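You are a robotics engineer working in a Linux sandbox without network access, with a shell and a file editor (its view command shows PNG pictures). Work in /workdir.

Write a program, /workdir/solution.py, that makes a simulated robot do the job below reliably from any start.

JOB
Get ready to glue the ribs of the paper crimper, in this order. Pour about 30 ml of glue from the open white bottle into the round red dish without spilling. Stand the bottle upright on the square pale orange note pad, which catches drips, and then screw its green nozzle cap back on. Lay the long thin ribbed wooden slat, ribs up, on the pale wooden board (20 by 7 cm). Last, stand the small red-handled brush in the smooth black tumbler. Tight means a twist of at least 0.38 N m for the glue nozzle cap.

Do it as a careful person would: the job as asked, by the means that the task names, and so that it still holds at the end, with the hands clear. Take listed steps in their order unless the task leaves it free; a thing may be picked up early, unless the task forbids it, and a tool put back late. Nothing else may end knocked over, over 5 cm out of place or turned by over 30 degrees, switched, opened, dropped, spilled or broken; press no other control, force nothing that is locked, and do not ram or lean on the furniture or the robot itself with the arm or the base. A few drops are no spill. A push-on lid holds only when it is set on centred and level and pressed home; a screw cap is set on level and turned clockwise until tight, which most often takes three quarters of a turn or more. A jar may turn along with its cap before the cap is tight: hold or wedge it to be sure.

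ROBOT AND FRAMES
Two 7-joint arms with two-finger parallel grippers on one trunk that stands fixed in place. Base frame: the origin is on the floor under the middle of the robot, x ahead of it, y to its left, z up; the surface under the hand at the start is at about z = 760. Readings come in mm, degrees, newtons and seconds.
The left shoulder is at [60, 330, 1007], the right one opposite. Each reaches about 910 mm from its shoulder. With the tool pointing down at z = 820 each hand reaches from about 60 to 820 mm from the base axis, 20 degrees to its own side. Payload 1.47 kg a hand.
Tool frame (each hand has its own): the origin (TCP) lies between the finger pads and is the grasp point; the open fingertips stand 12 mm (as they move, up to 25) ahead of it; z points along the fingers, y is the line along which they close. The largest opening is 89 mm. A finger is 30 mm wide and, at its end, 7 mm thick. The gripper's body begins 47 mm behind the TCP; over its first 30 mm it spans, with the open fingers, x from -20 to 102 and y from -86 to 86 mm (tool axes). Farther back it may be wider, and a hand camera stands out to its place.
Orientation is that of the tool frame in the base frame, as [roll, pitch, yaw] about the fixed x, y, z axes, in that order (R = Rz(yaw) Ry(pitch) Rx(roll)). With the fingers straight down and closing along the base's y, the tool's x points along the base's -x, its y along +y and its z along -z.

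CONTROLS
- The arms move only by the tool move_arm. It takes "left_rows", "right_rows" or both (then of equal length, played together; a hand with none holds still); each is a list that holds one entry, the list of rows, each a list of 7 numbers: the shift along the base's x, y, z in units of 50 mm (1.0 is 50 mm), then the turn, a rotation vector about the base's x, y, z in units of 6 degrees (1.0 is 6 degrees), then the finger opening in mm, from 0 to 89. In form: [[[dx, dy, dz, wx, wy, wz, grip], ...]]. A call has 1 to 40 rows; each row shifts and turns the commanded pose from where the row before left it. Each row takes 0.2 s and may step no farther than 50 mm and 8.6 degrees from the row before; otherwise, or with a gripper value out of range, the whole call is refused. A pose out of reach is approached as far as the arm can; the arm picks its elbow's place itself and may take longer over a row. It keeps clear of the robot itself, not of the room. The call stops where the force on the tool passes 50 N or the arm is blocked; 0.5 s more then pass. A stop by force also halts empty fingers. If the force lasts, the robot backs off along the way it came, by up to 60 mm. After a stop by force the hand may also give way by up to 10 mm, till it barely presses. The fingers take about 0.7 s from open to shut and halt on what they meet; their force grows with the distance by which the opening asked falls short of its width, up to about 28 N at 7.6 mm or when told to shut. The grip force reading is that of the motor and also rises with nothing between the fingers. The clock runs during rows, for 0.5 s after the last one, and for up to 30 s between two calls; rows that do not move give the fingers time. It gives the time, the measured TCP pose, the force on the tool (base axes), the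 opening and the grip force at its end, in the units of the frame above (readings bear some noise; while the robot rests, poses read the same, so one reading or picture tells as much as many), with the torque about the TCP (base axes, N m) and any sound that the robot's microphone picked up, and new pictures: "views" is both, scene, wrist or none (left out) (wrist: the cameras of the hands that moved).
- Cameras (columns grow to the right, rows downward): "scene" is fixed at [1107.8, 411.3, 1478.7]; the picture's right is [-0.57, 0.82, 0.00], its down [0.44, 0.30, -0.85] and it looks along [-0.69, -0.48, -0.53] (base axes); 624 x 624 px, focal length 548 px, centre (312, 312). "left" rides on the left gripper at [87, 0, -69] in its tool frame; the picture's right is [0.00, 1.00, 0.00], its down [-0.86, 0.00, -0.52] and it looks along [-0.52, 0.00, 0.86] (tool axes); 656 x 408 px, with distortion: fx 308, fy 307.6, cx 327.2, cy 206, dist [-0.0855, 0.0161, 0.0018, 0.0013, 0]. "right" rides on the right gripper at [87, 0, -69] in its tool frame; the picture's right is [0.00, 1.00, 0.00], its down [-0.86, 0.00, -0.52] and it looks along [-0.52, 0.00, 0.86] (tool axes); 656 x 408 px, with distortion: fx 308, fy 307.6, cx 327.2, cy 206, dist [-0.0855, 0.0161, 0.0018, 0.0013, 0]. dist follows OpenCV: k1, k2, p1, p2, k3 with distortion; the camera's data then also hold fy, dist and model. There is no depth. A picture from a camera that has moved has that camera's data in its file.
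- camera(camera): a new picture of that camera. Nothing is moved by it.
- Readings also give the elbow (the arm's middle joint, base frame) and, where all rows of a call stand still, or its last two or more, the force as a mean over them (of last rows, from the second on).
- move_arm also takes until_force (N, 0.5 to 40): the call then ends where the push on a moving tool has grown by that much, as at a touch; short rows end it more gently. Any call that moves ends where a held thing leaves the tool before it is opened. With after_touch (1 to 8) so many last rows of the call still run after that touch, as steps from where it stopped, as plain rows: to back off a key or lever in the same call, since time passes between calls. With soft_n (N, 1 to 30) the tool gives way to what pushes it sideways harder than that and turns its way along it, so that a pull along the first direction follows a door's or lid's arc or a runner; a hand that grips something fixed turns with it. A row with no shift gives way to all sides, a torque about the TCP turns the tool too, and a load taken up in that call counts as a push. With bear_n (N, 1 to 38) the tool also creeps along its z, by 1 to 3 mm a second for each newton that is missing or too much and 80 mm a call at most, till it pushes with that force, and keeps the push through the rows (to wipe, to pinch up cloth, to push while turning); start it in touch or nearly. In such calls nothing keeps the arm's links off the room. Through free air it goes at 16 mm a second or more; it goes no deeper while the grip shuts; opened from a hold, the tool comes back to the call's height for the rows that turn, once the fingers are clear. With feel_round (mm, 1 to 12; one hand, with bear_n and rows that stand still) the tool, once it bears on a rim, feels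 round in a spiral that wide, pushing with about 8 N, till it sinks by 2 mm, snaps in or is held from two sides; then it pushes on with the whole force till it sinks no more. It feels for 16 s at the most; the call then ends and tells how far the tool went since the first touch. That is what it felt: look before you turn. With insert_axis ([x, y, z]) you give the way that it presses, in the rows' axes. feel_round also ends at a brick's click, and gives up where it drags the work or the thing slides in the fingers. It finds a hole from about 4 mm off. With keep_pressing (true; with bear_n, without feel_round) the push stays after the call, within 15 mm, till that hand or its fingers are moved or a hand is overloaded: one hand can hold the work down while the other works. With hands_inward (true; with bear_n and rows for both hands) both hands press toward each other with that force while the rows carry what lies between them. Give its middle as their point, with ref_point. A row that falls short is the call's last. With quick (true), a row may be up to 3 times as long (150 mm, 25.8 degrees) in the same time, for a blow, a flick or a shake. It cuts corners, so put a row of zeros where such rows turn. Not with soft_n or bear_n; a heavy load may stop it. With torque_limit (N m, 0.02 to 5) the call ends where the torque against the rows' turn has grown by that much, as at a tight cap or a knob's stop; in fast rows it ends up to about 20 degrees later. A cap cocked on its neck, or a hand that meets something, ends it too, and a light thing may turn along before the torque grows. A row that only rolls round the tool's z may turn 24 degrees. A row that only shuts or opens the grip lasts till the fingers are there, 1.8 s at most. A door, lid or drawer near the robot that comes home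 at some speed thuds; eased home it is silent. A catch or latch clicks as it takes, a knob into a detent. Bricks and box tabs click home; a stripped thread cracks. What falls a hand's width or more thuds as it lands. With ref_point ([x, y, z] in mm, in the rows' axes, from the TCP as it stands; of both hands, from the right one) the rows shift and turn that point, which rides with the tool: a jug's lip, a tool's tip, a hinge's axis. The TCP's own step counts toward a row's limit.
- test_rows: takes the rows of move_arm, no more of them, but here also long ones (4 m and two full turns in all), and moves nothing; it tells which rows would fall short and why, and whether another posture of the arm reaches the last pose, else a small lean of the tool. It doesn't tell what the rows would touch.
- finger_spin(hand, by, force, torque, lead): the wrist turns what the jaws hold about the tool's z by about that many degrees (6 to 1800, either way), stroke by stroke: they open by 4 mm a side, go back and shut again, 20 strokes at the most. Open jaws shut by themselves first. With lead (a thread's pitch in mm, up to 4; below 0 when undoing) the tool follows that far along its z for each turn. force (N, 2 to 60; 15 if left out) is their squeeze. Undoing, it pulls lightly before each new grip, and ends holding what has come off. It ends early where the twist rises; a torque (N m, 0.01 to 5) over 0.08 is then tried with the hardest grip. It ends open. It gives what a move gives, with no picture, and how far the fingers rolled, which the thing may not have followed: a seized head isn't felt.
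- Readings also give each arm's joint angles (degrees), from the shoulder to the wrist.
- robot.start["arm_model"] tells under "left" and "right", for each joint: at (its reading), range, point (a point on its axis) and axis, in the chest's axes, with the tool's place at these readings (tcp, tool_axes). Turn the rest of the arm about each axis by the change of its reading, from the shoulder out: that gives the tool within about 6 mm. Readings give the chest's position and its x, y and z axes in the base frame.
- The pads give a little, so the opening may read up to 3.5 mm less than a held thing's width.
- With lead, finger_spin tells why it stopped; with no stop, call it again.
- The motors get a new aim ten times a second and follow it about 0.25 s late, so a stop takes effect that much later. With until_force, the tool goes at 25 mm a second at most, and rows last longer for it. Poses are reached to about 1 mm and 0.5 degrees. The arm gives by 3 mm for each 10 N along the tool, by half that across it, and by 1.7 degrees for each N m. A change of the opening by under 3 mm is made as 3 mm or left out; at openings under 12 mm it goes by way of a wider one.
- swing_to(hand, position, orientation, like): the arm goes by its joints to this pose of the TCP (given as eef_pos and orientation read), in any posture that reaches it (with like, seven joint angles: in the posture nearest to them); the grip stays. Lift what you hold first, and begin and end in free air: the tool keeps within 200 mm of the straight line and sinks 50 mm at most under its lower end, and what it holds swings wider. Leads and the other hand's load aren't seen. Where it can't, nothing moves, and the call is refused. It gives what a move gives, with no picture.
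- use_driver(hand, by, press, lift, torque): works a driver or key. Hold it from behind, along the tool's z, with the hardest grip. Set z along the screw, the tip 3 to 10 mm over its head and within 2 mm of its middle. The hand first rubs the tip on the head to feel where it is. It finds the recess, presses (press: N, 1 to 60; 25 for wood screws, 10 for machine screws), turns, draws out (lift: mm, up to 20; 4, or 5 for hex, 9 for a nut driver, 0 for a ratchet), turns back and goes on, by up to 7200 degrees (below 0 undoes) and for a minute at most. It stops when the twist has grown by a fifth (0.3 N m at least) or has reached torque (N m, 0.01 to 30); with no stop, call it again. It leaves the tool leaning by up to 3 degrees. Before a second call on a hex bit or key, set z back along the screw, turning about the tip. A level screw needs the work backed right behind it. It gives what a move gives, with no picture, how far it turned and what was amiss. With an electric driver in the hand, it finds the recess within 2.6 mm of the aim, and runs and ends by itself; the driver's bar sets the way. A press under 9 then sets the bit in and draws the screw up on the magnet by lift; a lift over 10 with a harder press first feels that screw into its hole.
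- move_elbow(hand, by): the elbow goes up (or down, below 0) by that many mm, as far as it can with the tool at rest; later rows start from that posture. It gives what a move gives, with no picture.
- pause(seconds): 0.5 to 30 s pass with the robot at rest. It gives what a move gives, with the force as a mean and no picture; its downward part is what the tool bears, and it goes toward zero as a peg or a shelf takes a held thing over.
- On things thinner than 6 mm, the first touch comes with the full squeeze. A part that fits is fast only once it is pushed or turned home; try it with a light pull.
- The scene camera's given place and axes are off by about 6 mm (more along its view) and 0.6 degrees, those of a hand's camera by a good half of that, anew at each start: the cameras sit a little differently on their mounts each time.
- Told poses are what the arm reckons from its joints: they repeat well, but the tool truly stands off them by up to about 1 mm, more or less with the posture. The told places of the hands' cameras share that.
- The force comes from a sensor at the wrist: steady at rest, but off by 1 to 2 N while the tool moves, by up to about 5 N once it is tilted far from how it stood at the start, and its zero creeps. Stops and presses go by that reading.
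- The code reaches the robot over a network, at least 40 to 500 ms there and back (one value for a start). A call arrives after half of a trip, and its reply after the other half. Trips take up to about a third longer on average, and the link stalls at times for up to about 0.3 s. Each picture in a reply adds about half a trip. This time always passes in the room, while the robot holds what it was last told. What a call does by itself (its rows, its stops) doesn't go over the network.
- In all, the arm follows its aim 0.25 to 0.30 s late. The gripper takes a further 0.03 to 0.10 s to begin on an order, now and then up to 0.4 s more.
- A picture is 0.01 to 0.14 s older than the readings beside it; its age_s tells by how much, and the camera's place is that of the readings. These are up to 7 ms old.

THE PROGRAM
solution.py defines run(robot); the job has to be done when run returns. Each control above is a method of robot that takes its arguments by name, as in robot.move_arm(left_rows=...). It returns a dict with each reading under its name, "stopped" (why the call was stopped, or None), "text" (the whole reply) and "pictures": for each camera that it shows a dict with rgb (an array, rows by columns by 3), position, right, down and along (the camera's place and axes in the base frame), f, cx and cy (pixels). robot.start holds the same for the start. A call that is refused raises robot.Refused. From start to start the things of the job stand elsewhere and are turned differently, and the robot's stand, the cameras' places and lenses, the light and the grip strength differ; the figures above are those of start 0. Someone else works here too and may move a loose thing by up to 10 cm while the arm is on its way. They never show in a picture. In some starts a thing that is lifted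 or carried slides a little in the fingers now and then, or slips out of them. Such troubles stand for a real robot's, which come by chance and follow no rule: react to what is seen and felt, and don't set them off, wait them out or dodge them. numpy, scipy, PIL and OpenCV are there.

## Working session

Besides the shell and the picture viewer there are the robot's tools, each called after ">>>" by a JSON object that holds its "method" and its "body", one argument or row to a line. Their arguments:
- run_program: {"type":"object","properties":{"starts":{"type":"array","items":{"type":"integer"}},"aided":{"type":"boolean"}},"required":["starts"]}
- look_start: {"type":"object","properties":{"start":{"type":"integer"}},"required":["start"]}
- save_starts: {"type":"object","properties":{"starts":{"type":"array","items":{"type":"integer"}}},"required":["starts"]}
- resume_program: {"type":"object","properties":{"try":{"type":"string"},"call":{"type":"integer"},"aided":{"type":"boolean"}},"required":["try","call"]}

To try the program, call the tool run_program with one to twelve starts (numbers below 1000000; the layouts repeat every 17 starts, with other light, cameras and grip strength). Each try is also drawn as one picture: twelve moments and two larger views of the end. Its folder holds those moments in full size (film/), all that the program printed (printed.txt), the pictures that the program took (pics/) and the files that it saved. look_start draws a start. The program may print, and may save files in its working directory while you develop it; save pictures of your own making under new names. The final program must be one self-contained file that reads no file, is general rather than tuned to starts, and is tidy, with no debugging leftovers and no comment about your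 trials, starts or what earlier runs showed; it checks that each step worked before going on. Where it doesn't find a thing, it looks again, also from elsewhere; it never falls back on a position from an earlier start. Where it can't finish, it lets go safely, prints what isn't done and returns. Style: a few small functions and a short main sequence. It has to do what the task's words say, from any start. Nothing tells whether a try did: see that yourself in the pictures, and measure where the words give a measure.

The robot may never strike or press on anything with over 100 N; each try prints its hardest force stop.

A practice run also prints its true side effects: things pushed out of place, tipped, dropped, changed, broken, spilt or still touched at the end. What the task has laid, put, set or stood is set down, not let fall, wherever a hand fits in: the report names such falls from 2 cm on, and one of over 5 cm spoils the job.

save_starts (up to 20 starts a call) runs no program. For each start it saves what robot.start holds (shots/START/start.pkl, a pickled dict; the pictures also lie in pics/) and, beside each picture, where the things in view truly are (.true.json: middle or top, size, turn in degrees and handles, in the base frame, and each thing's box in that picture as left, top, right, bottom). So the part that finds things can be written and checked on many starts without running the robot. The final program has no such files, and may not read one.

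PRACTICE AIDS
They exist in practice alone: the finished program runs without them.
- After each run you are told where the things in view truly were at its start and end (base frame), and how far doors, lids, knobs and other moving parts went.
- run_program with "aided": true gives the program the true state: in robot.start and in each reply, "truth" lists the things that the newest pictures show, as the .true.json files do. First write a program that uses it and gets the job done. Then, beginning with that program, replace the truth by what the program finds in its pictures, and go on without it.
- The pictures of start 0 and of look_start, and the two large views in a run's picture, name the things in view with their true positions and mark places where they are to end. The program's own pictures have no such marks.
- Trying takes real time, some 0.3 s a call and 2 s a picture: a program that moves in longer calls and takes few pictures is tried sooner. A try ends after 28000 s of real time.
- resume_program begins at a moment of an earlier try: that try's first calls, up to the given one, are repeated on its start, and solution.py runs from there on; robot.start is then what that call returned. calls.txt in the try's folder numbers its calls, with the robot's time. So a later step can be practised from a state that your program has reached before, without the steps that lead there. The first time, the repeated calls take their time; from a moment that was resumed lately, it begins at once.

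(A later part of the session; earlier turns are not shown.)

```bash
cd /workdir && sed -n 420,760p solution.py
```

```text
def line(feature, start, end, count, outward, **how):
    return edges(feature, np.linspace(start, end, count), outward, **how)


def oval(reach, z, count=24, offset=0):
    """Points round an ellipse with these half axes, and its normals."""
    around = level((np.arange(count) + offset) * 360 / count)
    a, b = np.broadcast_to(reach, 2)
    normals = around * [b, a, 0]
    return around * [a, b, 0] + z * UP, normals / column(length(normals))


def box(a, b, z):
    """Points round a rectangle with these half sides, and its normals."""
    sides = [(level(turn), level(turn + 90), *((a, b) if turn % 180 == 0 else (b, a))) for turn in (0, 90, 180, 270)]
    places = [(far * normal + along * across + z * UP, normal) for normal, across, far, half in sides
              for along in np.linspace(3 - half, half - 3, int(half / 12) + 7)]
    return tuple(np.array(places).transpose(1, 0, 2))


def crease(feature, section, below, above, **how):
    """The outline where two faces meet all round; below and above are the elevations of their normals."""
    points, normals = section
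    front, back = (np.cos(angle) * normals + np.sin(angle) * UP for angle in np.radians([below, above]))
    return edges(feature, points, normals, front, back, **how)


def flanks(feature, reaches, heights, **how):
    """The outline at the sides of a round body whose half axes change evenly between two heights."""
    parts = []
    for share in np.linspace(0.2, 0.8, 2 + int(np.ptp(heights) / 30)):
        reach, z = (np.multiply(pair[0], 1 - share) + np.multiply(pair[1], share) for pair in (reaches, heights))
        slope = (np.mean(reaches[0]) - np.mean(reaches[1])) / np.ptp(heights)
        parts.append(edges(feature, *oval(reach, z), *(oval(reach, z, offset=half)[1] + slope * UP for half in (-0.5, 0.5)), **how))
    return join(*parts)


def drum(feature, radius, low, high, **how):
    return join(crease(feature, oval(radius, low), -90, 0, **how), crease(feature, oval(radius, high), 0, 90, **how),
                flanks(feature, (radius, radius), (low, high), **how))


def mirrored(feature, start, end, count, outward=(0, 1, 0), **how):
    """A straight edge and its mirror image at the other side of y = 0."""
    return join(*(line(feature, flip * start, flip * end, count, flip * outward, **how) for flip in np.array([[1, 1, 1], [1, -1, 1]])))


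def border(feature, section, outward):
    """The near half of a line round a body, at which its colour ends."""
    return edges(feature, section[0], outward, section[1] - 0.3 * UP, room=(6, 9))


def hoop(feature, outer, inner, low, high):
    """A flat ring round a neck that hides its far part."""
    points, normals = oval(outer, (low + high) / 2)
    how = {"front": normals + UP, "room": ((outer - inner) / 2, 9)}
    rise = (high - low) / 2 * UP
    return join(edges(feature, points - rise / 2, normals - 0.3 * UP, **how),
                edges(feature, points * [inner / outer, inner / outer, 1] + rise / 2, 0.3 * UP - normals, **how))


BODY, BOARD, PAD = (29, 20), np.array([100, 30]), np.array([38, 38])
NECK_TOP, CAP_SEAT, SKIRT = 126, 115, 16.6
RING = hoop("green", 15.2, 11.5, 108, 110.5)
MODELS = {
    "bottle": join(RING, border("green", oval(BODY, 54), -UP), border("green", oval(BODY, 69), UP),
                   crease("white", oval(BODY, 2), -90, 0), crease("white", oval(BODY, 77), 0, 20),
                   flanks("white", (BODY, BODY), (0, 53)), flanks("white", (BODY, (17.5, 12)), (74, 106))),
    "cap": join(drum("green", 14.5, 0, 15.5), flanks("green", (4.3, 1.3), (26, 46), room=(2, 9)),
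                border("green", oval(1.3, 46, 6), UP)),
    "dish": join(crease("red", oval(42, 1), -90, 0), flanks("red", (41, 45.5), (0, 46)), edges("white", *oval(42.5, 46.5)),
                 edges("red", *oval(45.5, 46), room=(1.5, 9))),
    "pad": edges("orange", *box(*PAD, 10)),
    "tumbler": join(crease("black", oval(36.3, 125, 36), 0, 90), flanks("black", (34, 36.3), (50, 125))),
    "board": edges("pale", *box(*BOARD, 12)),
    "slat": join(mirrored("brown", (-120, 7.8, 4), (120, 7.8, 4), 16, room=(1.5, 9)),
                 mirrored("brown", (-112, 1.5, 4), (112, 1.5, 4), 8, room=(1.5, 1.7)),
                 mirrored("brown", (-105, 4.8, 4), (105, 4.8, 4), 10, (0, -1, 0), room=(1.5, 1.7)),
                 *(line("brown", (end * 124, -6.3, 4), (end * 124, 6.3, 4), 3, (end, 0, 0)) for end in (1, -1))),
    "upturned slat": edges("pale", *box(146, 10, 5)),
    "brush": join(mirrored("red", (-78, 2.9, 4), (-40, 4.8, 5), 4, room=(3, 9)),
                  mirrored("red", (-28, 5, 5), (28, 4.3, 5), 5, room=(3, 9)),
                  *(line("red", (x, -1.5, 6), (x, 1.5, 6), 3, (np.sign(x), 0, 0)) for x in (-82, 33)),
                  *(line("white", (x, -4, 8), (x, 4, 8), 3, (np.sign(x - 47), 0, 0)) for x in (33, 61))),
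}
MODELS["brush"] = join(MODELS["brush"], carried(MODELS["brush"], Pose(10 * UP, turn_matrix(180 * AHEAD))))
MODELS["fallen cap"] = carried(MODELS["cap"], Pose(SKIRT * UP, turn_matrix(114 * LEFT)) @ Pose(-7.75 * UP, np.eye(3)))
CAPPED = join(MODELS["bottle"], carried(MODELS["cap"], Pose(CAP_SEAT * UP, np.eye(3))))
YAWS = {"bottle": (180, 45), "fallen cap": (360, 30), "pad": (90, 10), "board": (180, 6), "slat": (180, 4),
        "upturned slat": (180, 4), "brush": (360, 8)}
RIM = join(edges("white", *oval(42.5, 46.5, 72), room=(1.5, 1.5)), edges("red", *oval(45.5, 46, 72), room=(1.2, 9)))
FINGER_MODEL = join(*(mirrored("black", start, end, 8, outward, front=[1, 0, 0], room=(2, 9)) for start, end, outward in (
    ((15, 45.5, 9.7), (15, 50.5, 9.7), (0.7, 0, 0.7)), ((12.5, 44.4, 9.7), (-11.5, 44.4, 9.7), (0, -0.7, 0.7)),
    ((-14.6, 44.4, 7), (-14.6, 44.4, -17), (-0.7, -0.7, 0)), ((15, 51.4, 8), (15, 51.4, -5), (0.7, 0.7, 0)))))


# ---------------------------------------------------------------- fitting

Fit = namedtuple("Fit", "pose score count")
DOUBT = 20


def match(views, model, positions, axes, spread):
    """How well a model shows at each of these poses (1 is perfect, 0 not at all), and by how many points."""
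    total, count = np.zeros(len(positions)), np.zeros(len(positions))
    for view in views:
        off_centre = abs(view.project(positions) - np.divide(view.veil.shape[::-1], 2))
        near = np.flatnonzero((off_centre < (450, 320)).all(1) | (len(positions) < 999))
        for i in np.array_split(near, len(near) // 2000 + 1) if len(near) else ():
            contrasts = view.contrasts(model, positions[i], axes[i], spread)
            total[i] += np.nansum(contrasts, 1)
            count[i] += np.isfinite(contrasts).sum(1)
    return total / (count + DOUBT), count


def refine(views, model, pose, reach, rounds=9, count=160):
    """The best pose near this one; reach is how far to look, in shifts along and turns about the model's axes."""
    def poses(steps):
        return pose @ Pose(steps[:, :3], turn_matrix(steps[:, 3:]))

    reach, cloud = np.array(reach, float), RANDOM.normal(0, 0.5, (5 * count, 6))
    for spread in np.geomspace(np.clip(reach[:3].max() / 2, 1, 4), 0.3, rounds):
        score = match(views, model, *poses(cloud * reach), spread)[0] - 0.01 * (cloud ** 2).sum(1)
        best = cloud[np.argsort(-score)[:12]]
        cloud = best[RANDOM.integers(6, size=count)] + RANDOM.normal(0, 0.2, (count, 12)) @ (best - best.mean(0))
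        cloud += RANDOM.normal(0, 0.01, cloud.shape)
    positions, axes = poses(best[:5].mean(0, keepdims=True) * reach)
    return Fit(Pose(positions[0], axes[0]), *(value[0] for value in match(views, model, positions, axes, 0.8)))


def likelier(narrow, wide):
    """Of two fits, the one from the wider search only if it is clearly better."""
    return wide if wide.score > narrow.score + 0.06 else narrow


def polish(views, model, pose, turn):
    """Cameras disagree by a few mm, so each view gets a fit of its own, and these are pooled."""
    fits = [refine([view], model, pose, (4, 4, 0, 0, 0, turn), 6) for view in views]
    evidence = np.array([fit.score * (fit.count + DOUBT) for fit in fits])
    weights, count = evidence.clip(0.01) ** 2, sum(fit.count for fit in fits)
    position = np.average([fit.pose.position for fit in fits], 0, weights)
    axes = Rotation.from_matrix([fit.pose.axes for fit in fits]).mean(weights).as_matrix()
    return Fit(Pose(position, axes), evidence.sum() / (count + DOUBT), count)


def find(views, name, area=AREA, z=TABLE):
    """The best fit of a thing that stands or lies in its usual way within an area."""
    model, (period, step) = MODELS[name], YAWS.get(name, (0, 0))
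    bold = Model(*(field[model.room[:, 1] > 4] for field in model))
    grids = np.meshgrid(np.arange(*area[0], 7.0), np.arange(*area[1], 7.0), [z], np.arange(0, period, step) if step else [0])
    guesses = np.stack(grids, -1).reshape(-1, 4)
    for part, spread, keep in ((Model(*(field[::3] for field in bold)), 4, 6000), (bold, 4, 1000), (model, 2, 1000)):
        guesses = guesses + RANDOM.uniform(-0.5, 0.5, guesses.shape) * [7, 7, 0, step]
        score = match(views, part, guesses[:, :3], upright(guesses[:, 3]), spread)[0]
        best = guesses[np.argsort(-score)[:min(keep, len(score) // 10)]]
        guesses = np.repeat(best, 8, 0)
    fits = []
    while len(best) and len(fits) < 4:
        fit = refine(views, model, Pose(best[0, :3], upright(best[0, 3])), (np.ptp(model.point[:, 0]) / 8 + 4, 8, 0, 0, 0, step))
        fits.append(polish(views, model, fit.pose, step / 3) if len(views) > 1 else fit)
        same = (abs((best[:, :3] - fit.pose.position) @ fit.pose.axes) < model.point.max(0) + 5).all(1)
        best = best[1:][~(same & (level(best[:, 3]) @ fit.pose.axes[:, 0] > 0.9 if period > 180 else same))[1:]]
    return max(fits, key=lambda fit: fit.score)


DISH_RADIUS, DISH_FLOOR, PUDDLE_DEPTH = 38.0, 9.3, 5.0


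def glue_amount(view, dish):
    """The ml of glue in the dish, by its bright edge, which first spreads over the floor and then climbs the wall."""
    way = np.arange(6, DISH_RADIUS + 16, 0.2)
    radius, depth = np.minimum(way, DISH_RADIUS), PUDDLE_DEPTH + (way - DISH_RADIUS).clip(0)
    around = level(bearing(dish.position - view.position) + np.r_[-50:-13, 14:51])
    shore = dish.position + column(DISH_FLOOR + depth) * UP + radius[:, None] * around[:, None]
    light = view.read(tones(view.rgb, 0.7)[0], shore)
    drop = np.nan_to_num(light[:, :-10] - light[:, 10:])
    edge, strength = np.argmax(drop, 1) + 5, drop.max(1)
    return np.median(np.where(strength > 0.18, np.pi * radius[edge] ** 2 * depth[edge] / 1000, 0))


# ---------------------------------------------------------------- other things on the table

CELL, CORNER, CELLS = 7.0, np.array([120.0, -700.0, TABLE]), (120, 200, 30)


def clutter_distance(views, posts):
    """A function that gives the distance of points from things that stand up from the table, save the posts.

    A place is taken if no view sees bare table through it, and two see something where another sees table."""
    places = CORNER + CELL * np.stack(np.indices(CELLS), -1)
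    strange = []
    for view in views:
        light, red, blue = tones(view.rgb, 1.2)
        wood, glare = (abs(red - 0.16) < 0.19) & (blue < -0.2) & (light > 4.0), (light > 5.35) & (abs(red) < 0.2)
        strange.append(np.float32(~wood & ~glare))
    bare = ndimage.binary_erosion(np.any([view.read(image, places[:, :, 0]) == 0 for view, image in zip(views, strange)], 0))
    taken = np.zeros(CELLS, bool)
    for k in range(3, 22):
        seen = np.array([view.read(image, places[:, :, k]) for view, image in zip(views, strange)])
        grounds = [view.position + (places[:, :, k] - view.position) / (1 - k * CELL / (view.position[2] - TABLE)) for view in views]
        behind = np.array([ndimage.map_coordinates(bare, ((ground - CORNER) / CELL)[..., :2].transpose(2, 0, 1), order=0)
                           for ground in grounds])
        possible = ~(seen < 0.5).any(0) & (seen > 0.5).any(0) & (post_gap(places[:, :, 0], posts) > 25)
        sure = ndimage.binary_opening(possible & (((seen > 0.5) & behind).sum(0) >= 2), np.ones((2, 2)))
        taken[:, :, :k + 1] |= ndimage.binary_dilation(sure, np.ones((3, 3)), 16, possible)[..., None]
    field = CELL * (ndimage.distance_transform_edt(~taken) - 0.5) if taken.any() else np.full(CELLS, 999.0)
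    return lambda points: ndimage.map_coordinates(field, np.moveaxis((points - CORNER) / CELL, -1, 0), order=1, cval=999.0)


# ---------------------------------------------------------------- driving the robot

Held = namedtuple("Held", "hand grasp least")
Held.__doc__ = "The hand, the tool's pose in the thing's frame, and the opening under which the thing has slipped."


class Things(dict):
    def __missing__(self, name):
        raise Trouble(f"the {name} was not found")


class Bot:
    """The robot with its newest readings, and what it knows of the things and of the job."""

    def __init__(self, robot):
        self.robot, self.reading = robot, dict(robot.start)
        self.arms = {hand: Arm(robot.start, hand) for hand in HANDS}
        self.grip = {hand: OPEN for hand in HANDS}
        self.mounts, self.casts = {hand: [] for hand in HANDS}, {hand: [] for hand in HANDS}
        self.things, self.held, self.placed, self.views, self.misses = Things(), {}, set(), [], []
        self.glue, self.cap_turn, self.tight = 0.0, 0.0, False
        self.clutter = lambda points: np.full(points.shape[:-1], 999.0)

    def call(self, control, **arguments):
        try:
            self.reading.update(getattr(self.robot, control)(**arguments))
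        except self.robot.Refused as refusal:
            raise Trouble(f"{control} was refused: {refusal}") from refusal
        require(not self.lost(), f"the {' and the '.join(self.lost())} slipped")

    def lost(self):
        return [name for name, held in self.held.items() if self.width(held.hand) < held.least]

    def pose(self, hand):
        axes = Rotation.from_euler("xyz", self.reading[hand + "_orientation"], degrees=True).as_matrix()
        return Pose(np.array(self.reading[hand + "_eef_pos"], float), axes)

    def joints(self, hand):
        return np.array(self.reading[hand + "_joint angles"], float)

    def width(self, hand):
        return self.reading[hand + "_width"]

    def load(self, hand):
        return next((name for name, held in self.held.items() if held.hand == hand), None)

    def where(self, name):
        if name not in self.held:
            return self.things[name]
        return self.pose(self.held[name].hand) @ self.held[name].grasp.inverse()

    def posts(self, names):
        standing = [(self.things[name].position, POSTS[name]) for name in names if name in self.things and name not in self.held]
        return [(x, y, radius, z + height) for (x, y, z), posts in standing for radius, height in posts if z < TABLE + 50]

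    def hull(self, hand, joints=None):
        """Centres and radii of spheres that cover an arm and its load, or only the arm at other joint angles."""
        joints, name = (self.joints(hand), self.load(hand)) if joints is None else (joints, None)
        (centres,), radii, _ = self.arms[hand].hull(joints[None], self.width(hand))
        if name is None:
            return centres, radii
        return np.r_[centres, self.where(name).place(LOAD_BALLS[name][:, :3])], np.r_[radii, LOAD_BALLS[name][:, 3]]

    def is_at(self, hand, goal, slack):
        miss = goal.inverse() @ self.pose(hand)
        return length(miss.position) < slack and length(turn_between(np.eye(3), miss.axes)) < slack / 2

    def play(self, hand, poses, step=40, turn=8, **options):
        """Moves along straight legs through these poses; tells why it was stopped, if it was."""
        rows = []
        for start, end in zip([self.pose(hand), *poses], poses):
            shift, spin = end.position - start.position, turn_between(start.axes, end.axes)
            count = int(max(length(shift) / step, length(spin) / turn)) + 1
            rows += [[*(shift / count / 50).tolist(), *(spin / count / 6).tolist(), float(self.grip[hand])]] * count
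        for first in range(0, len(rows), 40):
            self.call("move_arm", **{hand + "_rows": [rows[first:first + 40]]}, **options)
            if self.reading["stopped"]:
                return self.reading["stopped"]
        return ""

    def move(self, hand, *poses, **pace):
        """Moves through free air. Rows count from the last aim, which a press leaves off, so a miss is made up once."""
        stop = self.play(hand, poses, **pace)
        if not (stop or self.is_at(hand, poses[-1], 3)) and length(self.reading[hand + "_contact_force"]) < 8:
            stop = self.play(hand, poses[-1:], **pace)
        require(self.is_at(hand, poses[-1], 8), f"the {hand} hand did not arrive {stop}".strip())

    def jaws(self, hand, opening):
        self.grip[hand] = opening
        self.call("move_arm", **{hand + "_rows": [[[0, 0, 0, 0, 0, 0, float(opening)]]]})

    def view(self, hand):
        """A new picture. The first ones also tell the camera's colour cast and, by the open fingers, where it truly sits."""
        self.call("camera", camera=hand)
        picture, tool = self.reading["pictures"][hand], self.pose(hand)
        if len(self.mounts[hand]) < 3:
            told = View(picture, picture["position"])
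            fingers = refine([told], FINGER_MODEL, tool, (6, 6, 6, 0, 0, 0), 12).pose
            self.mounts[hand].append((told.position - fingers.position) @ tool.axes)
            self.casts[hand].append(colour_cast(told.rgb))
        picture = {**picture, "rgb": picture["rgb"] / np.median(self.casts[hand], 0)}
        position = tool.position + tool.axes @ np.median(self.mounts[hand], 0)
        return View(picture, position) if self.load(hand) else View(picture, position, tool, self.width(hand))

    def plans(self, hands, route, options, swing=True, count=600, **how):
        """The ways to follow a route with one of these hands, the best first."""
        found = [plan for hand in hands for plan in Planner(self, hand, **how).search(route, options, swing, count)]
        require(found, "no way was found that is in reach and clear")
        return sorted(found, key=lambda plan: plan.cost)

    def begin(self, route, plans):
        """Swings to the beginning of a route, by one plan after another till the arm's posture allows the rest."""
        for _ in range(6):
            require(plans, "the arm has no posture for the way")
            plan, way = plans[0], route(**plans[0].choice)
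            angles = Rotation.from_matrix(way.take[0].axes).as_euler("xyz", degrees=True)
            with suppress(Trouble):
                self.call("swing_to", hand=plan.hand, position=way.take[0].position.tolist(), orientation=angles.tolist(),
                          like=plan.first.tolist())
                joints = self.joints(plan.hand)
                as_planned = abs(joints - plan.first).max() < 8
                if self.is_at(plan.hand, way.take[0], 12) and (as_planned or plan.planner.play(way, joints[None], False)[0] < np.inf):
                    return plan
            plans = [other for other in plans if abs(other.first - plan.first).max() > 20]
        raise Trouble("the arm cannot swing there")

    def swing(self, hands, route, options, **how):
        return self.begin(route, self.plans(hands, route, options, **how))


# ---------------------------------------------------------------- routes
```

```bash
cd /workdir && sed -n 760,1100p solution.py
```

```text
# ---------------------------------------------------------------- routes
# Each gives a function from free choices (numbers, or arrays of them) to a Route, and the values of those choices.

HEADINGS = np.arange(-180, 180, 10)
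CAMERA = Pose(np.array([87.0, 0, -69]), turn_matrix(-31 * LEFT))
BOTTLE_HEIGHTS, BOTTLE_REACH = [0, 72, 108, 109, 126], [29, 29, 13, 15, 11.5]
PAD_TOP, BOARD_TOP, TUMBLER_FLOOR, BRUSH_END = 10, 12, 5, 82.5
SAFE_TILT = 55
APPROACH, RETREAT = 100, 60


def approach(pose, back=APPROACH):
    """The poses that lead from high above, and then along the fingers, to a grasp."""
    before = pose.back(back)
    return [Pose(before.position.clip((0, -999, HOVER), (620, 999, 9999)), pose.axes), before, pose]


def hold_of(bot, name, grasp):
    """Where a thing is, and the tool's pose in its frame: this one, unless it is held already."""
    return bot.where(name), bot.held[name].grasp if name in bot.held else grasp


def transfer(bot, name, grasp, height, path, dislike):
    """Takes a thing unless it is held, lifts it, carries it along a path and leaves it at the end."""
    source, grasp = hold_of(bot, name, grasp)
    carry = [pose @ grasp for pose in [source.at(bot.things[name].position[2] + height)] + path]
    return Route([] if name in bot.held else approach(source @ grasp), carry, approach(carry[-1], RETREAT)[1::-1], grasp, dislike)


def crowding(bot, name, grasp):
    """A cost for fingers that would come down on the board or the pad beside a thing, or where a grasp has failed before."""
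    source = bot.where(name)
    tool, tips = source @ grasp, np.array([(x, y, 25) for x in (-15, 0, 15) for y in (-26, 26)])
    gaps = [length((abs((bot.things[slab].inverse() @ tool).place(tips)[..., :2]) - size).clip(0)).min(-1)
            for slab, size in (("board", BOARD), ("pad", PAD)) if slab in bot.things and source.position[2] < TABLE + 5]
    return sum(8 * lack(gap, 12) for gap in gaps) + sum(4 * lack(length(tool.position - miss), 90) for miss in bot.misses)


def pouring(dish, heading, tilt, skew):
    """The pose of the bottle with its lip over the dish's middle, as low as the dish's rim and the table allow."""
    heights = np.arange(NECK_TOP + 1)
    bulge = np.interp(heights, BOTTLE_HEIGHTS, BOTTLE_REACH) - BOTTLE_REACH[-1]
    sine, cosine = np.sin(np.radians(tilt)), np.cos(np.radians(tilt))
    behind, below = (NECK_TOP - heights) * sine - bulge * cosine, (NECK_TOP - heights) * cosine + bulge * sine
    lip = Pose(np.max(np.clip(109 - behind, 25, 58) + below) * UP, turn_matrix(tilt * LEFT))
    return dish.facing(heading) @ lip @ Pose(-np.array([BOTTLE_REACH[-1], 0, NECK_TOP]), upright(-skew))


def bottle_route(bot, by_dish):
    """Takes the bottle across its flat sides, and carries it to the pad, straight or by way of the dish."""
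    def route(side, skew, pitch, spout, stand):
        source, grasp = hold_of(bot, "bottle", Pose(56 * UP, attitude(side + skew, pitch)))
        goal, path, heading = bot.things["pad"].raised(PAD_TOP).facing(stand - grasp.heading), [], (source @ grasp).heading
        if by_dish:
            path = [pouring(bot.things["dish"], spout, tilt, grasp.heading) for tilt in (0, SAFE_TILT, SAFE_TILT, 80, 105)]
            path[:2] = path[0].at(TABLE + 150), path[1].raised(40)
            path += path[2::-1]
        turns = abs(wrap(spout - heading)) + abs(wrap(stand - spout)) if by_dish else abs(wrap(stand - heading))
        return transfer(bot, "bottle", grasp, 150, path + [goal.at(TABLE + 150), goal],
                        (skew / 20) ** 2 + abs(pitch - 25) / 30 + turns / 600)
    return route, {"side": [0, 180], "skew": np.arange(-30, 31, 5), "pitch": [20, 25, 30, 35], "spout": HEADINGS, "stand": HEADINGS}


def hold_route(bot, sides=(0, 180)):
    """Holds the standing bottle low and by the fingertips, which leaves room above it for the other hand."""
    def route(side, skew, pitch):
        bottle, grasp = bot.things["bottle"], Pose(np.array([-10, 0, 52]), attitude(0 * pitch, pitch))
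        return Route(approach(bottle.facing(bottle.yaw + side + skew) @ grasp), dislike=(skew / 12) ** 2 + abs(pitch - 15) / 3)
    return route, {"side": sides, "skew": np.arange(-30, 31, 5), "pitch": [12, 15, 18]}


CAP_GRASP = Pose(26.5 * UP, attitude(0, 90))


def cap_route(bot):
    def route(heading, yaw):
        seat, grasp = bot.things["bottle"].raised(CAP_SEAT).facing(yaw), Pose(0 * UP, upright(heading)) @ CAP_GRASP
        return transfer(bot, "cap", grasp, PAD_TOP + NECK_TOP + 20, [seat.raised(NECK_TOP + 20 - CAP_SEAT), seat],
                        crowding(bot, "cap", grasp) + abs(yaw) / 200)
    return route, {"heading": HEADINGS, "yaw": HEADINGS}


def righting_route(bot):
    """Takes the fallen cap across its skirt, from the nozzle's side, and tips it back on its base."""
    def route(side, lean, turn):
        cap, skirt = bot.things["fallen cap"], Pose(SKIRT * UP, np.eye(3))
        grasp = Pose(skirt.position, attitude(side, 90 + np.where(side, -lean, lean))).back(15.5)
        goal = cap.facing(cap.yaw + turn) @ Pose(17 * UP, turn_matrix(-95 * LEFT)) @ skirt.inverse()
        return transfer(bot, "fallen cap", grasp, 60, [goal.raised(60), goal], abs(turn) / 180)
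    return route, {"side": [0, 180], "lean": np.arange(35, 61, 5), "turn": HEADINGS}


def screw_route(bot, hold):
    """Comes down on the cap and makes a stroke, with the camera away from the holding hand's or straight over it."""
    def route(side):
        start, end = (bot.things["cap"].facing(hold.heading + side + turn) @ CAP_GRASP for turn in (45, -45))
        return Route(approach(start), leave=[end])
    return route, {"side": [0, 180]}


SLAT_CHOICES = {"side": [0, 180], "along": np.r_[-80:81:10, -120, 120], "lean": [0, 0, 0, -3, 3, -6, 6, -12, 12], "end": [0, 180],
                "height": [30, 60, 100, 150, 190]}


def slat_grasp(side, along, lean):
    """The fingertips reach to the table and pinch the slat's edges."""
    return Pose(column(along) * AHEAD + 24.5 * UP, attitude(side, 90 + lean))


def slat_route(bot):
    def route(side, along, lean, end, height, slide):
        board = bot.things["board"]
        goal = board.facing(board.yaw + end) @ Pose(column(slide) * AHEAD + BOARD_TOP * UP, np.eye(3))
        grasp = slat_grasp(side, along, lean)
        return transfer(bot, "slat", grasp, height, [goal.at(TABLE + height), goal],
                        crowding(bot, "slat", grasp) + (along / 60) ** 2 + abs(lean) / 3 + (slide / 15) ** 2 + height / 100)
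    return route, {**SLAT_CHOICES, "slide": [0, 0, 0, -10, 10, -20, 20]}


def offer_route(bot):
    """Takes the upturned slat and holds it level across the robot's front."""
    def route(side, along, lean, end, height, out):
        goal, grasp = Pose(column(out) * AHEAD + HOVER * UP, upright(90 + end)), slat_grasp(side, along, lean)
        return transfer(bot, "upturned slat", grasp, height, [goal],
                        crowding(bot, "upturned slat", grasp) + (along / 25) ** 2 + abs(lean) / 3)
    return route, {**SLAT_CHOICES, "out": [450, 480, 510]}


def roll_route(bot, hand):
    """Comes to the offered slat's end, with the fingers over and under it, rolls half a turn and leaves."""
    end = Pose(bot.where("upturned slat").raised(2.5).position, attitude(-90 * bot.arms[hand].sign, 0)).back(130)

    def route(way):
        rolls = [end @ Pose(0 * UP, upright(way * angle)) for angle in (90, 0, -90)]
        return Route(approach(rolls[0]) + rolls[1:] + [rolls[2].back(APPROACH)])
    return route, {"way": [1, -1]}


def brush_route(bot):
    """Takes the brush by its metal band and stands it up with the bristles on top."""
    def route(side, lean, heading):
        grasp = Pose(np.array([42, 0, 5]), attitude(side, 90 + np.where(side, -lean, lean))).back(20)
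        goal = Pose(bot.things["tumbler"].position + (TUMBLER_FLOOR + BRUSH_END) * UP, attitude(heading, 0))
        goal = goal @ Pose(-5 * UP, np.eye(3))
        return transfer(bot, "brush", grasp, 250, [goal.raised(160), goal], abs(lean - 10) / 15)
    return route, {"side": [0, 180], "lean": [0, 5, 10, 15, 20, 25], "heading": HEADINGS}


def lookout_route(bot, hand, point, drop):
    """Points a camera at a place, past the tall things and the other arm, also once that has come down by drop."""
    centres, radii = bot.hull(other_hand(hand))
    centres, radii = np.r_[centres, centres - drop * UP], np.r_[radii, radii]

    def route(heading, pitch, distance):
        eye = Pose(point, attitude(heading, pitch)).back(column(distance))
        sight = eye.place(np.linspace(0, distance - 90, 12, axis=-1)[..., None] * UP)
        gap = np.minimum(ball_gap(sight, np.zeros(12), centres, radii), post_gap(sight, bot.posts(POSTS)).min(-1))
        return Route([eye @ CAMERA.inverse()], dislike=6 * lack(gap.clip(-20), 45) + distance / 400)
    return route, {"heading": HEADINGS, "pitch": [40, 50, 60], "distance": [330, 400, 470, 540, 610]}


# ---------------------------------------------------------------- looking about

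STATIONS = np.array([(640, 170, 1030), (480, 130, 1030), (260, 110, 1060), (380, 290, 1030), (480, 480, 1060)])
PARKING = np.array([330, 500, 1100])
BASES = {"bottle": ("pad", PAD_TOP, (36, 36)), "cap": ("bottle", CAP_SEAT, (6, 6)),
         "slat": ("board", BOARD_TOP, BOARD), "upturned slat": ("board", BOARD_TOP, BOARD)}
FALLEN = {"fallen cap": "cap", "upturned slat": "slat"}
NEEDED = {"bottle": 0.3, "cap": 0.53, "fallen cap": 0.52, "brush": 0.58, "slat": 0.42, "upturned slat": 0.43}
SEEN = 0.15


def go_to(bot, hand, position, pitch, **how):
    def route(heading):
        return Route([Pose(position, attitude(heading, pitch))], dislike=abs(heading) / 30)
    bot.swing([hand], route, {"heading": np.arange(-20, 21, 10)}, count=200, **how)


def park(bot, hand):
    place = PARKING * [1, bot.arms[hand].sign, 1]
    if length(bot.pose(hand).position - place) > 10:
        go_to(bot, hand, place, 90, room=150)


def offset(pose, base):
    """How far a pose is from the middle of a base, along and across that."""
    return abs((base.inverse() @ pose).position[:2])


def locate(bot, views, name):
    """Notes where a thing is: on the base where it belongs, on the table or, though it shows less well, where it was."""
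    if name == "upturned slat":
        board = bot.things["board"].place(np.vstack([box(*BOARD + 6, z)[0] for z in (0, BOARD_TOP)]))
        views = [copy(view).hide(board) for view in views]
    need, before, fit = NEEDED.get(name, 0.35), bot.things.pop(name, None), find(views, name)
    if name in BASES and BASES[name][0] in bot.things.keys() - bot.held.keys():
        base, height, extent = bot.things[BASES[name][0]], *BASES[name][1:]
        on_top = find(views, name, base.position[:2, None] + [-70, 70], base.position[2] + height)
        if on_top.score > max(need, 0.75 * fit.score) and all(offset(on_top.pose, base) < extent):
            fit = on_top
    if name == "cap" and find(views, "fallen cap", fit.pose.position[:2, None] + [-30, 30]).score > max(need, fit.score):
        return
    if fit.score > need:
        bot.things[name] = fit.pose
    elif before and refine(views, MODELS[name], before, (3, 3, 0, 0, 0, 1)).score > 0.7 * need:
        bot.things[name] = before


def survey(bot, spread):
    """Looks over the table with the free hands, from places that vary by spread, and notes where the things are."""
    free = [hand for hand in HANDS if not bot.load(hand)]
    bot.views = views = []
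    for station in STATIONS:
        for side in HANDS:
            hand = side if side in free else other_hand(side)
            with suppress(Trouble):
                go_to(bot, hand, station * [1, bot.arms[side].sign, 1] + spread * RANDOM.uniform((-1, -1, 0), 1), 60)
                views.append(bot.view(hand))
    for hand in free:
        park(bot, hand)
    require(views, "the table cannot be seen")
    for name in ("pad", "board", "dish", "tumbler", "bottle", "cap", "slat", "brush", *FALLEN):
        if name not in bot.held and FALLEN.get(name) not in bot.things:
            locate(bot, views, name)
    if "bottle" in bot.things.keys() - bot.held.keys():
        bot.things["bottle"] = refine(views, MODELS["bottle"], bot.things["bottle"], (2, 2, 0, 0, 0, 60)).pose
    bot.clutter = clutter_distance(views, bot.posts(POSTS))


def watch(bot, hand, name):
    """Checks that a thing is still where it was, not shifted even along its length, and notes its place; gives the view."""
    model = CAPPED if name == "bottle" and "cap" in bot.placed else MODELS[name]
    view, size = bot.view(hand), model.point.max(0)[:2]
    fit = likelier(*(refine([view], model, bot.things[name], (along, 9, 0, 0, 0, 3), count=240) for along in (9, size[0])))
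    require(fit.score > SEEN and all(offset(fit.pose, bot.things[name]) < 7 + size / 10), f"the {name} is not where it was")
    bot.things[name] = fit.pose
    return view


def stand_by(bot, hand, point, drop):
    """Brings a free hand to where it sees a place that the working hand's own camera cannot see."""
    bot.swing([hand], *lookout_route(bot, hand, point, drop), count=400)


def regard(bot, name, *others):
    """Notes how a thing sits in the fingers, by that hand's view and any others; gives that view."""
    hand, model = bot.held[name].hand, MODELS[name]
    view, reaches = bot.view(hand), [(6, 3, 6, 0, 0, 0), (6, 3, 6 + np.ptp(model.point[:, 2]) / 6, 0, 12, 0)]
    fit = likelier(*(refine([view, *others], model, bot.where(name), reach, 12) for reach in reaches))
    require(fit.score > SEEN, f"the {name} does not show in the fingers")
    bot.held[name] = bot.held[name]._replace(grasp=fit.pose.inverse() @ bot.pose(hand))
    return view


# ---------------------------------------------------------------- handling things

Grip = namedtuple("Grip", "opening leaving least most flat clear")
Grip.__doc__ = """The openings before and after a grasp, the least and most width in it, whether the thing lies flat,
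and how high over the table it is clear of the place where it is set down."""
GRIPS = {"bottle": Grip(OPEN, OPEN, 36, 52, False, 150), "cap": Grip(42, 42, 26, 32, False, 155),
         "slat": Grip(36, 42, 16, 23, True, 40), "upturned slat": Grip(36, 42, 16, 23, True, 40),
         "brush": Grip(36, 26, 12, 19, True, 250), "fallen cap": Grip(46, 46, 26, 33, True, 60)}
EMPTY, SAG = 1.5, 60


def touch_down(bot, hand, goal, slack=7):
    """Lowers a hand till it bears on something, which has to be at about the goal."""
    require(not bot.play(hand, [goal.raised(slack + 3)], step=5, until_force=5), f"the {hand} hand met something too soon")
    require(bot.play(hand, [goal.raised(-slack)], step=2, until_force=3), f"the {hand} hand met nothing")


def shut_on(bot, hand, name):
    bot.jaws(hand, 0)
    require(GRIPS[name].least < bot.width(hand) < GRIPS[name].most, f"the fingers did not close on the {name}")


def seize(bot, hand, name, route, choice):
    """Closes in on a thing and shuts the fingers on it, looking at it anew at every stage."""
    grip = GRIPS[name]
    for back in (APPROACH, 65, 35, 22 * grip.flat):
        watch(bot, hand, name)
        bot.grip[hand] = grip.opening
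        bot.move(hand, route(**choice).take[-1].back(back), step=30)
    if grip.flat:
        touch_down(bot, hand, route(**choice).take[-1], 15)
    shut_on(bot, hand, name)
    if grip.flat:
        watch(bot, hand, name)


def take(bot, name, route, options, hands=HANDS, count=600, **how):
    """Picks a thing up unless it is held, and lifts it; gives the hand and the choice for the rest of the route."""
    how.update(handled=name, opening=GRIPS[name].opening, count=count)
    if name in bot.held:
        _, hand, choice, *_ = bot.plans([bot.held[name].hand], route, options, swing=False, **how)[0]
    else:
        _, hand, choice, *_ = bot.swing(hands, route, options, **how)
        bot.misses.append(route(**choice).take[-1].position)
        seize(bot, hand, name, route, choice)
        bot.misses.pop()
        bot.held[name] = Held(hand, route(**choice).grasp, GRIPS[name].least)
        bot.placed.discard(name)
    bot.move(hand, route(**choice).carry[0], step=25)
    return hand, choice


def release(bot, hand, name):
    """Opens the fingers and draws them back."""
    bot.things[name] = bot.where(name)
    bot.held.pop(name, None)
    bot.placed.add(name)
    bot.jaws(hand, GRIPS[name].leaving)
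    bot.move(hand, bot.pose(hand).back(RETREAT), step=20)


def clear_away(bot, hand):
    """Takes an empty hand up and to its side."""
    pose = bot.pose(hand)
    bot.move(hand, pose.at(max(pose.position[2], HOVER)))
    bot.jaws(hand, OPEN)
    park(bot, hand)


def set_down(bot, name, route, options):
    """Takes a thing unless it is held, and lets go of it where it meets the table at the route's end."""
    hand, choice = take(bot, name, route, options)
    bot.move(hand, route(**choice).carry[-2], route(**choice).carry[-1].raised(18), step=30, turn=6)
    touch_down(bot, hand, route(**choice).carry[-1], 12)
    release(bot, hand, name)
    clear_away(bot, hand)


def let_down(bot, name):
    """Lowers a thing till it meets what is under it, however low it hangs, and lets go."""
    hand = bot.held[name].hand
    bot.play(hand, [bot.pose(hand).at(TABLE)], step=2.5, until_force=4)
    release(bot, hand, name)
    clear_away(bot, hand)


def put_back(bot, name):
```

```bash
cd /workdir && sed -n 1100,1431p solution.py
```

```text
def put_back(bot, name):
    """Sets a thing down where it was taken from."""
    def route(turn, height):
        goal = bot.things[name].facing(bot.things[name].yaw + turn)
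        return transfer(bot, name, None, height, [goal.at(TABLE + height), goal], abs(turn) / 90 + height / 200)

    hand, grasp, _ = bot.held[name]
    if not bot.is_at(hand, (bot.things[name] @ grasp).at(bot.pose(hand).position[2]), 15):
        _, choice = take(bot, name, route, {"turn": HEADINGS, "height": GRIPS[name].clear + np.array([0, 55, 110])})
        bot.move(hand, route(**choice).carry[-2], step=30, turn=6)
    let_down(bot, name)


def rests_on_base(bot, name, extent):
    """Whether a thing was set down, is on top of its base, and is this near the middle of that."""
    if name not in bot.placed or not {name, BASES[name][0]} <= bot.things.keys():
        return False
    pose, base, height = bot.things[name], bot.things[BASES[name][0]], BASES[name][1]
    return abs(pose.position[2] - base.position[2] - height) < 5 and all(offset(pose, base) < extent)


# ---------------------------------------------------------------- the glue

DOSE, AFTERFLOW = 30.0, 1.5


def is_poured(bot):
    return bot.glue > DOSE - AFTERFLOW


def pour_glue(bot):
    route, options = bottle_route(bot, by_dish=True)
    hand, choice = take(bot, "bottle", route, options, count=1500, into="dish")

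    def tip(tilt, lift=0, turn=6):
        grasp = bot.held["bottle"].grasp
        bot.move(hand, pouring(bot.things["dish"], choice["spout"], tilt, grasp.heading).raised(lift) @ grasp, step=25, turn=turn)

    regard(bot, "bottle")
    bot.move(hand, route(**choice).carry[1], step=25, turn=6)
    over_dish = bot.pose(hand)
    try:
        for lift in (40, 0):
            tip(SAFE_TILT, lift)
            watch(bot, hand, "dish")
        regard(bot, "bottle")
        meter_out(bot, hand, tip)
    finally:
        tip(SAFE_TILT)
        bot.call("pause", seconds=10)
        tip(SAFE_TILT, 40)
        bot.move(hand, over_dish, step=25, turn=6)
    stand_bottle(bot)


def meter_out(bot, hand, tip):
    """Tilts the bottle on, slowly once the glue runs, till the dish holds the dose."""
    tilt, amounts, dish = SAFE_TILT, [0, 0], bot.things["dish"]
    while not is_poured(bot):
        require(tilt < 110, "no more glue comes out")
        tilt += 0.4 if bot.glue > 6 else 1.5
        tip(tilt, turn=0.5)
        view = bot.view(hand)
        dish = refine([view], RIM, dish, (3, 3, 2, 0, 0, 0), 16).pose
        amounts.append(glue_amount(view, dish))
        bot.glue = np.median(amounts[-3:])


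def is_on_pad(bot):
    return rests_on_base(bot, "bottle", 16)


def stand_bottle(bot):
    route, options = bottle_route(bot, by_dish=False)
    hand, choice = take(bot, "bottle", route, options)
    helper = other_hand(hand)
    bot.move(hand, route(**choice).carry[-2], route(**choice).carry[-1].raised(60), step=25, turn=6)
    stand_by(bot, helper, bot.things["pad"].raised(PAD_TOP).position, 60)
    regard(bot, "bottle", watch(bot, helper, "pad"))
    touch_down(bot, hand, route(**choice).carry[-1])
    watch(bot, helper, "pad")
    require(all(offset(bot.where("bottle"), bot.things["pad"]) < 10), "the bottle is not in the middle of the pad")
    release(bot, hand, "bottle")
    park(bot, helper)
    clear_away(bot, hand)


# ---------------------------------------------------------------- the cap

TWIST = 0.5
AT_NECK = {"handled": "bottle", "opening": GRIPS["cap"].opening, "room": 15}


def is_capped(bot):
    return rests_on_base(bot, "cap", 6)


def is_tight(bot):
    return bot.tight


def put_cap_on(bot):
    """Lowers the cap over the neck, again and a little aside if it lands on the rim, and lets it rest there."""
    route, options = cap_route(bot)
    hand, choice = take(bot, "cap", route, options, into="bottle")

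    def over_rim(gap, aside=0):
        position, axes = route(**choice).carry[-1].raised(NECK_TOP + gap - CAP_SEAT)
        return Pose(position + aside, axes)

    for gap in (20, 8):
        bot.move(hand, over_rim(gap), step=25, turn=6)
        ring = refine([regard(bot, "cap")], RING, bot.things["bottle"], (7, 7, 0, 0, 0, 0))
        require(ring.score > SEEN, "the bottle's neck does not show")
        bot.things["bottle"] = ring.pose
    for aside in (0.7 * np.sqrt(count) * level(137.5 * count) for count in range(25)):
        bot.move(hand, over_rim(4, aside))
        require(bot.play(hand, [over_rim(-15, aside)], step=2, until_force=3), "the cap has missed the neck")
        if bot.pose(hand).position[2] < over_rim(-5).position[2]:
            bot.cap_turn = 0.0
            release(bot, hand, "cap")
            clear_away(bot, hand)
            return
    raise Trouble("the cap does not settle on the neck")


def plan_holds(bot):
    """The ways for a free hand to hold the bottle so that the other can reach its cap, the best first."""
    found = []
    for hand, side in [(hand, side) for hand in HANDS for side in (0, 180) if not bot.load(hand)]:
        with suppress(Trouble):
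            route, options = hold_route(bot, [side])
            plan = bot.plans([hand], route, options, count=400, handled="bottle")[0]
            screw = bot.plans([other_hand(hand)], *screw_route(bot, route(**plan.choice).take[-1]), beside=plan.last, **AT_NECK)[0]
            found.append(plan._replace(cost=plan.cost + screw.cost))
    require(found, "the hands cannot both reach the bottle")
    return sorted(found, key=lambda plan: plan.cost)


def screw_cap(bot):
    if "cap" not in bot.things:
        set_down(bot, "fallen cap", *righting_route(bot))
        del bot.things["fallen cap"]
        return
    if not is_capped(bot):
        put_cap_on(bot)
    hold = hold_route(bot)[0]
    _, holder, choice, *_ = bot.begin(hold, plan_holds(bot))
    seize(bot, holder, "bottle", hold, choice)
    watch(bot, holder, "bottle")
    bot.things["cap"] = bot.things["bottle"].raised(CAP_SEAT)
    screw, options = screw_route(bot, bot.pose(holder))
    _, capper, choice, *_ = bot.swing([other_hand(holder)], screw, options, **AT_NECK)
    bot.grip[capper] = GRIPS["cap"].opening
    bot.move(capper, *screw(**choice).take[1:], step=20)
    tighten(bot, capper, bot.pose(holder).heading + choice["side"])
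    bot.move(capper, bot.pose(capper).raised(APPROACH), step=20)
    clear_away(bot, capper)
    release(bot, holder, "bottle")
    clear_away(bot, holder)


def stroke(bot, hand, heading, angle, pace):
    """Grips the cap, turns it clockwise by the angle or till it resists, and lets go; tells whether it resisted."""
    start, end = (bot.things["cap"].facing(heading + way * angle / 2) @ CAP_GRASP for way in (1, -1))
    bot.move(hand, start)
    shut_on(bot, hand, "cap")
    stop = bot.play(hand, [Pose(bot.pose(hand).position, end.axes)], turn=pace, bear_n=5, torque_limit=TWIST)
    bot.cap_turn += wrap(start.yaw - bot.pose(hand).yaw)
    bot.jaws(hand, GRIPS["cap"].leaving)
    return "torque" in stop


def tighten(bot, hand, heading):
    """Turns the cap on till it twice withstands the twist. If it binds early, it is cocked and is turned back."""
    stops = 0
    for _ in range(14):
        stops = stops + 1 if stroke(bot, hand, heading, 90, 2 if stops else 5) else 0
        if stops and bot.cap_turn < 100:
            stops = 0
            stroke(bot, hand, heading, -90, 5)
        if stops == 2:
            bot.tight = True
            return
    raise Trouble("the cap does not get tight")


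# ---------------------------------------------------------------- the slat and the brush

def is_on_board(bot):
    return rests_on_base(bot, "slat", (45, 12))


def lay_slat(bot):
    if "slat" not in bot.things:
        turn_slat_over(bot)
    set_down(bot, "slat", *slat_route(bot))


def turn_slat_over(bot):
    """One hand offers the upturned slat and lets go, the other rolls it over by its end, the first takes it again."""
    offer, options = offer_route(bot)
    hand, choice = take(bot, "upturned slat", offer, options)
    bot.move(hand, offer(**choice).carry[-1], step=30)
    helper, grasp, hold = other_hand(hand), bot.held["upturned slat"].grasp, bot.pose(hand)
    roll, options = roll_route(bot, helper)
    _, before, *rolls, after = roll(**bot.swing([helper], roll, options, beside=bot.joints(hand)).choice).take
    bot.grip[helper] = OPEN
    bot.move(helper, before, rolls[0], step=20)
    bot.jaws(helper, 0)
    require(EMPTY < bot.width(helper) < 8, "the other hand has missed the slat")
    del bot.held["upturned slat"]
    bot.jaws(hand, 50)
    bot.move(hand, hold.raised(30))
    bot.play(helper, rolls[1:])
    if not bot.is_at(helper, rolls[-1], 8):
        bot.move(helper, rolls[1], rolls[0])
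    bot.move(hand, hold.raised(-3), step=15)
    shut_on(bot, hand, "slat")
    bot.things["slat"], bot.held["slat"] = bot.things.pop("upturned slat"), Held(hand, grasp, GRIPS["slat"].least)
    bot.jaws(helper, OPEN)
    bot.move(helper, after, step=20)
    clear_away(bot, helper)


def is_in_tumbler(bot):
    """Whether the brush has left its place on the table and shows in the tumbler's dark mouth."""
    if "brush" in bot.held or "brush" in bot.things.keys() - bot.placed or "tumbler" not in bot.things:
        return False
    mouth = bot.things["tumbler"].place(np.array([oval(radius, 125, 48)[0] for radius in range(4, 26, 2)]))
    return any(np.mean(view.read(view.rgb[..., 0] - view.rgb[..., 1], mouth) > 12) > 0.015 for view in bot.views)


def stand_brush(bot):
    route, options = brush_route(bot)
    hand, choice = take(bot, "brush", route, options, into="tumbler")
    helper = other_hand(hand)
    bot.move(hand, route(**choice).carry[-2], step=30)
    stand_by(bot, helper, bot.things["tumbler"].raised(165).position, 100)
    regard(bot, "brush", watch(bot, helper, "tumbler"))
    bot.move(hand, route(**choice).carry[-2])
    touch_down(bot, hand, route(**choice).carry[-1].raised(6), 18)
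    watch(bot, helper, "tumbler")
    require(length(offset(bot.where("brush"), bot.things["tumbler"])) < 25, "the brush is not in the tumbler")
    bot.move(hand, bot.pose(hand).raised(3))
    release(bot, hand, "brush")
    del bot.things["brush"]
    park(bot, helper)
    clear_away(bot, hand)


# ---------------------------------------------------------------- the job

Step = namedtuple("Step", "do is_done words")
STEPS = [Step(pour_glue, is_poured, "pour the glue into the dish"),
         Step(stand_bottle, is_on_pad, "stand the bottle on the pad"),
         Step(screw_cap, is_tight, "screw the cap on tight"),
         Step(lay_slat, is_on_board, "lay the slat on the board"),
         Step(stand_brush, is_in_tumbler, "stand the brush in the tumbler")]
ROUNDS = 20


def steps_left(bot):
    return [step for step in STEPS if not step.is_done(bot)]


def settle_slip(bot, name):
    """Forgets a thing that has slipped out; one that the fingers have caught at a thinner place is set down."""
    hand, grasp, _ = bot.held.pop(name)
    with suppress(Trouble):
        bot.call("pause", seconds=1)
    if bot.width(hand) > EMPTY:
        bot.held[name] = Held(hand, grasp.raised(SAG), EMPTY)
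    for way in (put_back, let_down):
        if name in bot.held.keys() - bot.lost():
            with suppress(Trouble):
                way(bot, name)


def back_off(bot):
    """Takes the hands out of the work, the higher one first; what they still carry well, they keep."""
    while bot.lost():
        settle_slip(bot, bot.lost()[0])
    for hand in sorted(HANDS, key=lambda hand: -bot.pose(hand).position[2]):
        name, pose = bot.load(hand), bot.pose(hand)
        with suppress(Trouble):
            if name:
                bot.move(hand, pose.raised(max(0, TABLE + GRIPS[name].clear - bot.where(name).position[2])), step=25)
                continue
            bot.jaws(hand, np.clip(bot.width(hand) + 16, bot.grip[hand], OPEN))
            if pose.position[2] < HOVER - 10:
                bot.move(hand, pose.back(RETREAT), step=20)
            clear_away(bot, hand)


def unload(bot, names):
    """Puts these things back if they are still held."""
    for name in bot.held.keys() & names:
        try:
            put_back(bot, name)
        except Trouble as trouble:
            print(f"Putting the {name} back: {trouble}.")
            back_off(bot)


def give_up(bot):
    """Frees the hands; what cannot be put back is set down right where it is."""
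    unload(bot, list(bot.held))
    for name in list(bot.held):
        with suppress(Trouble):
            let_down(bot, name)
    back_off(bot)
    print("Not done:", "; ".join(step.words for step in steps_left(bot)) or "the last look over the table")


def run(robot):
    """Looks over the table and does the first step that is left, till a look shows that none is."""
    bot, troubles = Bot(robot), 0
    for _ in range(ROUNDS):
        carried = list(bot.held)
        try:
            survey(bot, min(20 * troubles, 50))
            if not steps_left(bot):
                print(f"Done, with about {bot.glue + AFTERFLOW:.0f} ml of glue in the dish.")
                return
            steps_left(bot)[0].do(bot)
        except Trouble as trouble:
            print(f"Beginning again: {trouble}.")
            troubles += 1
            back_off(bot)
            unload(bot, carried + [name for name in GRIPS if GRIPS[name].flat])
    give_up(bot)
```

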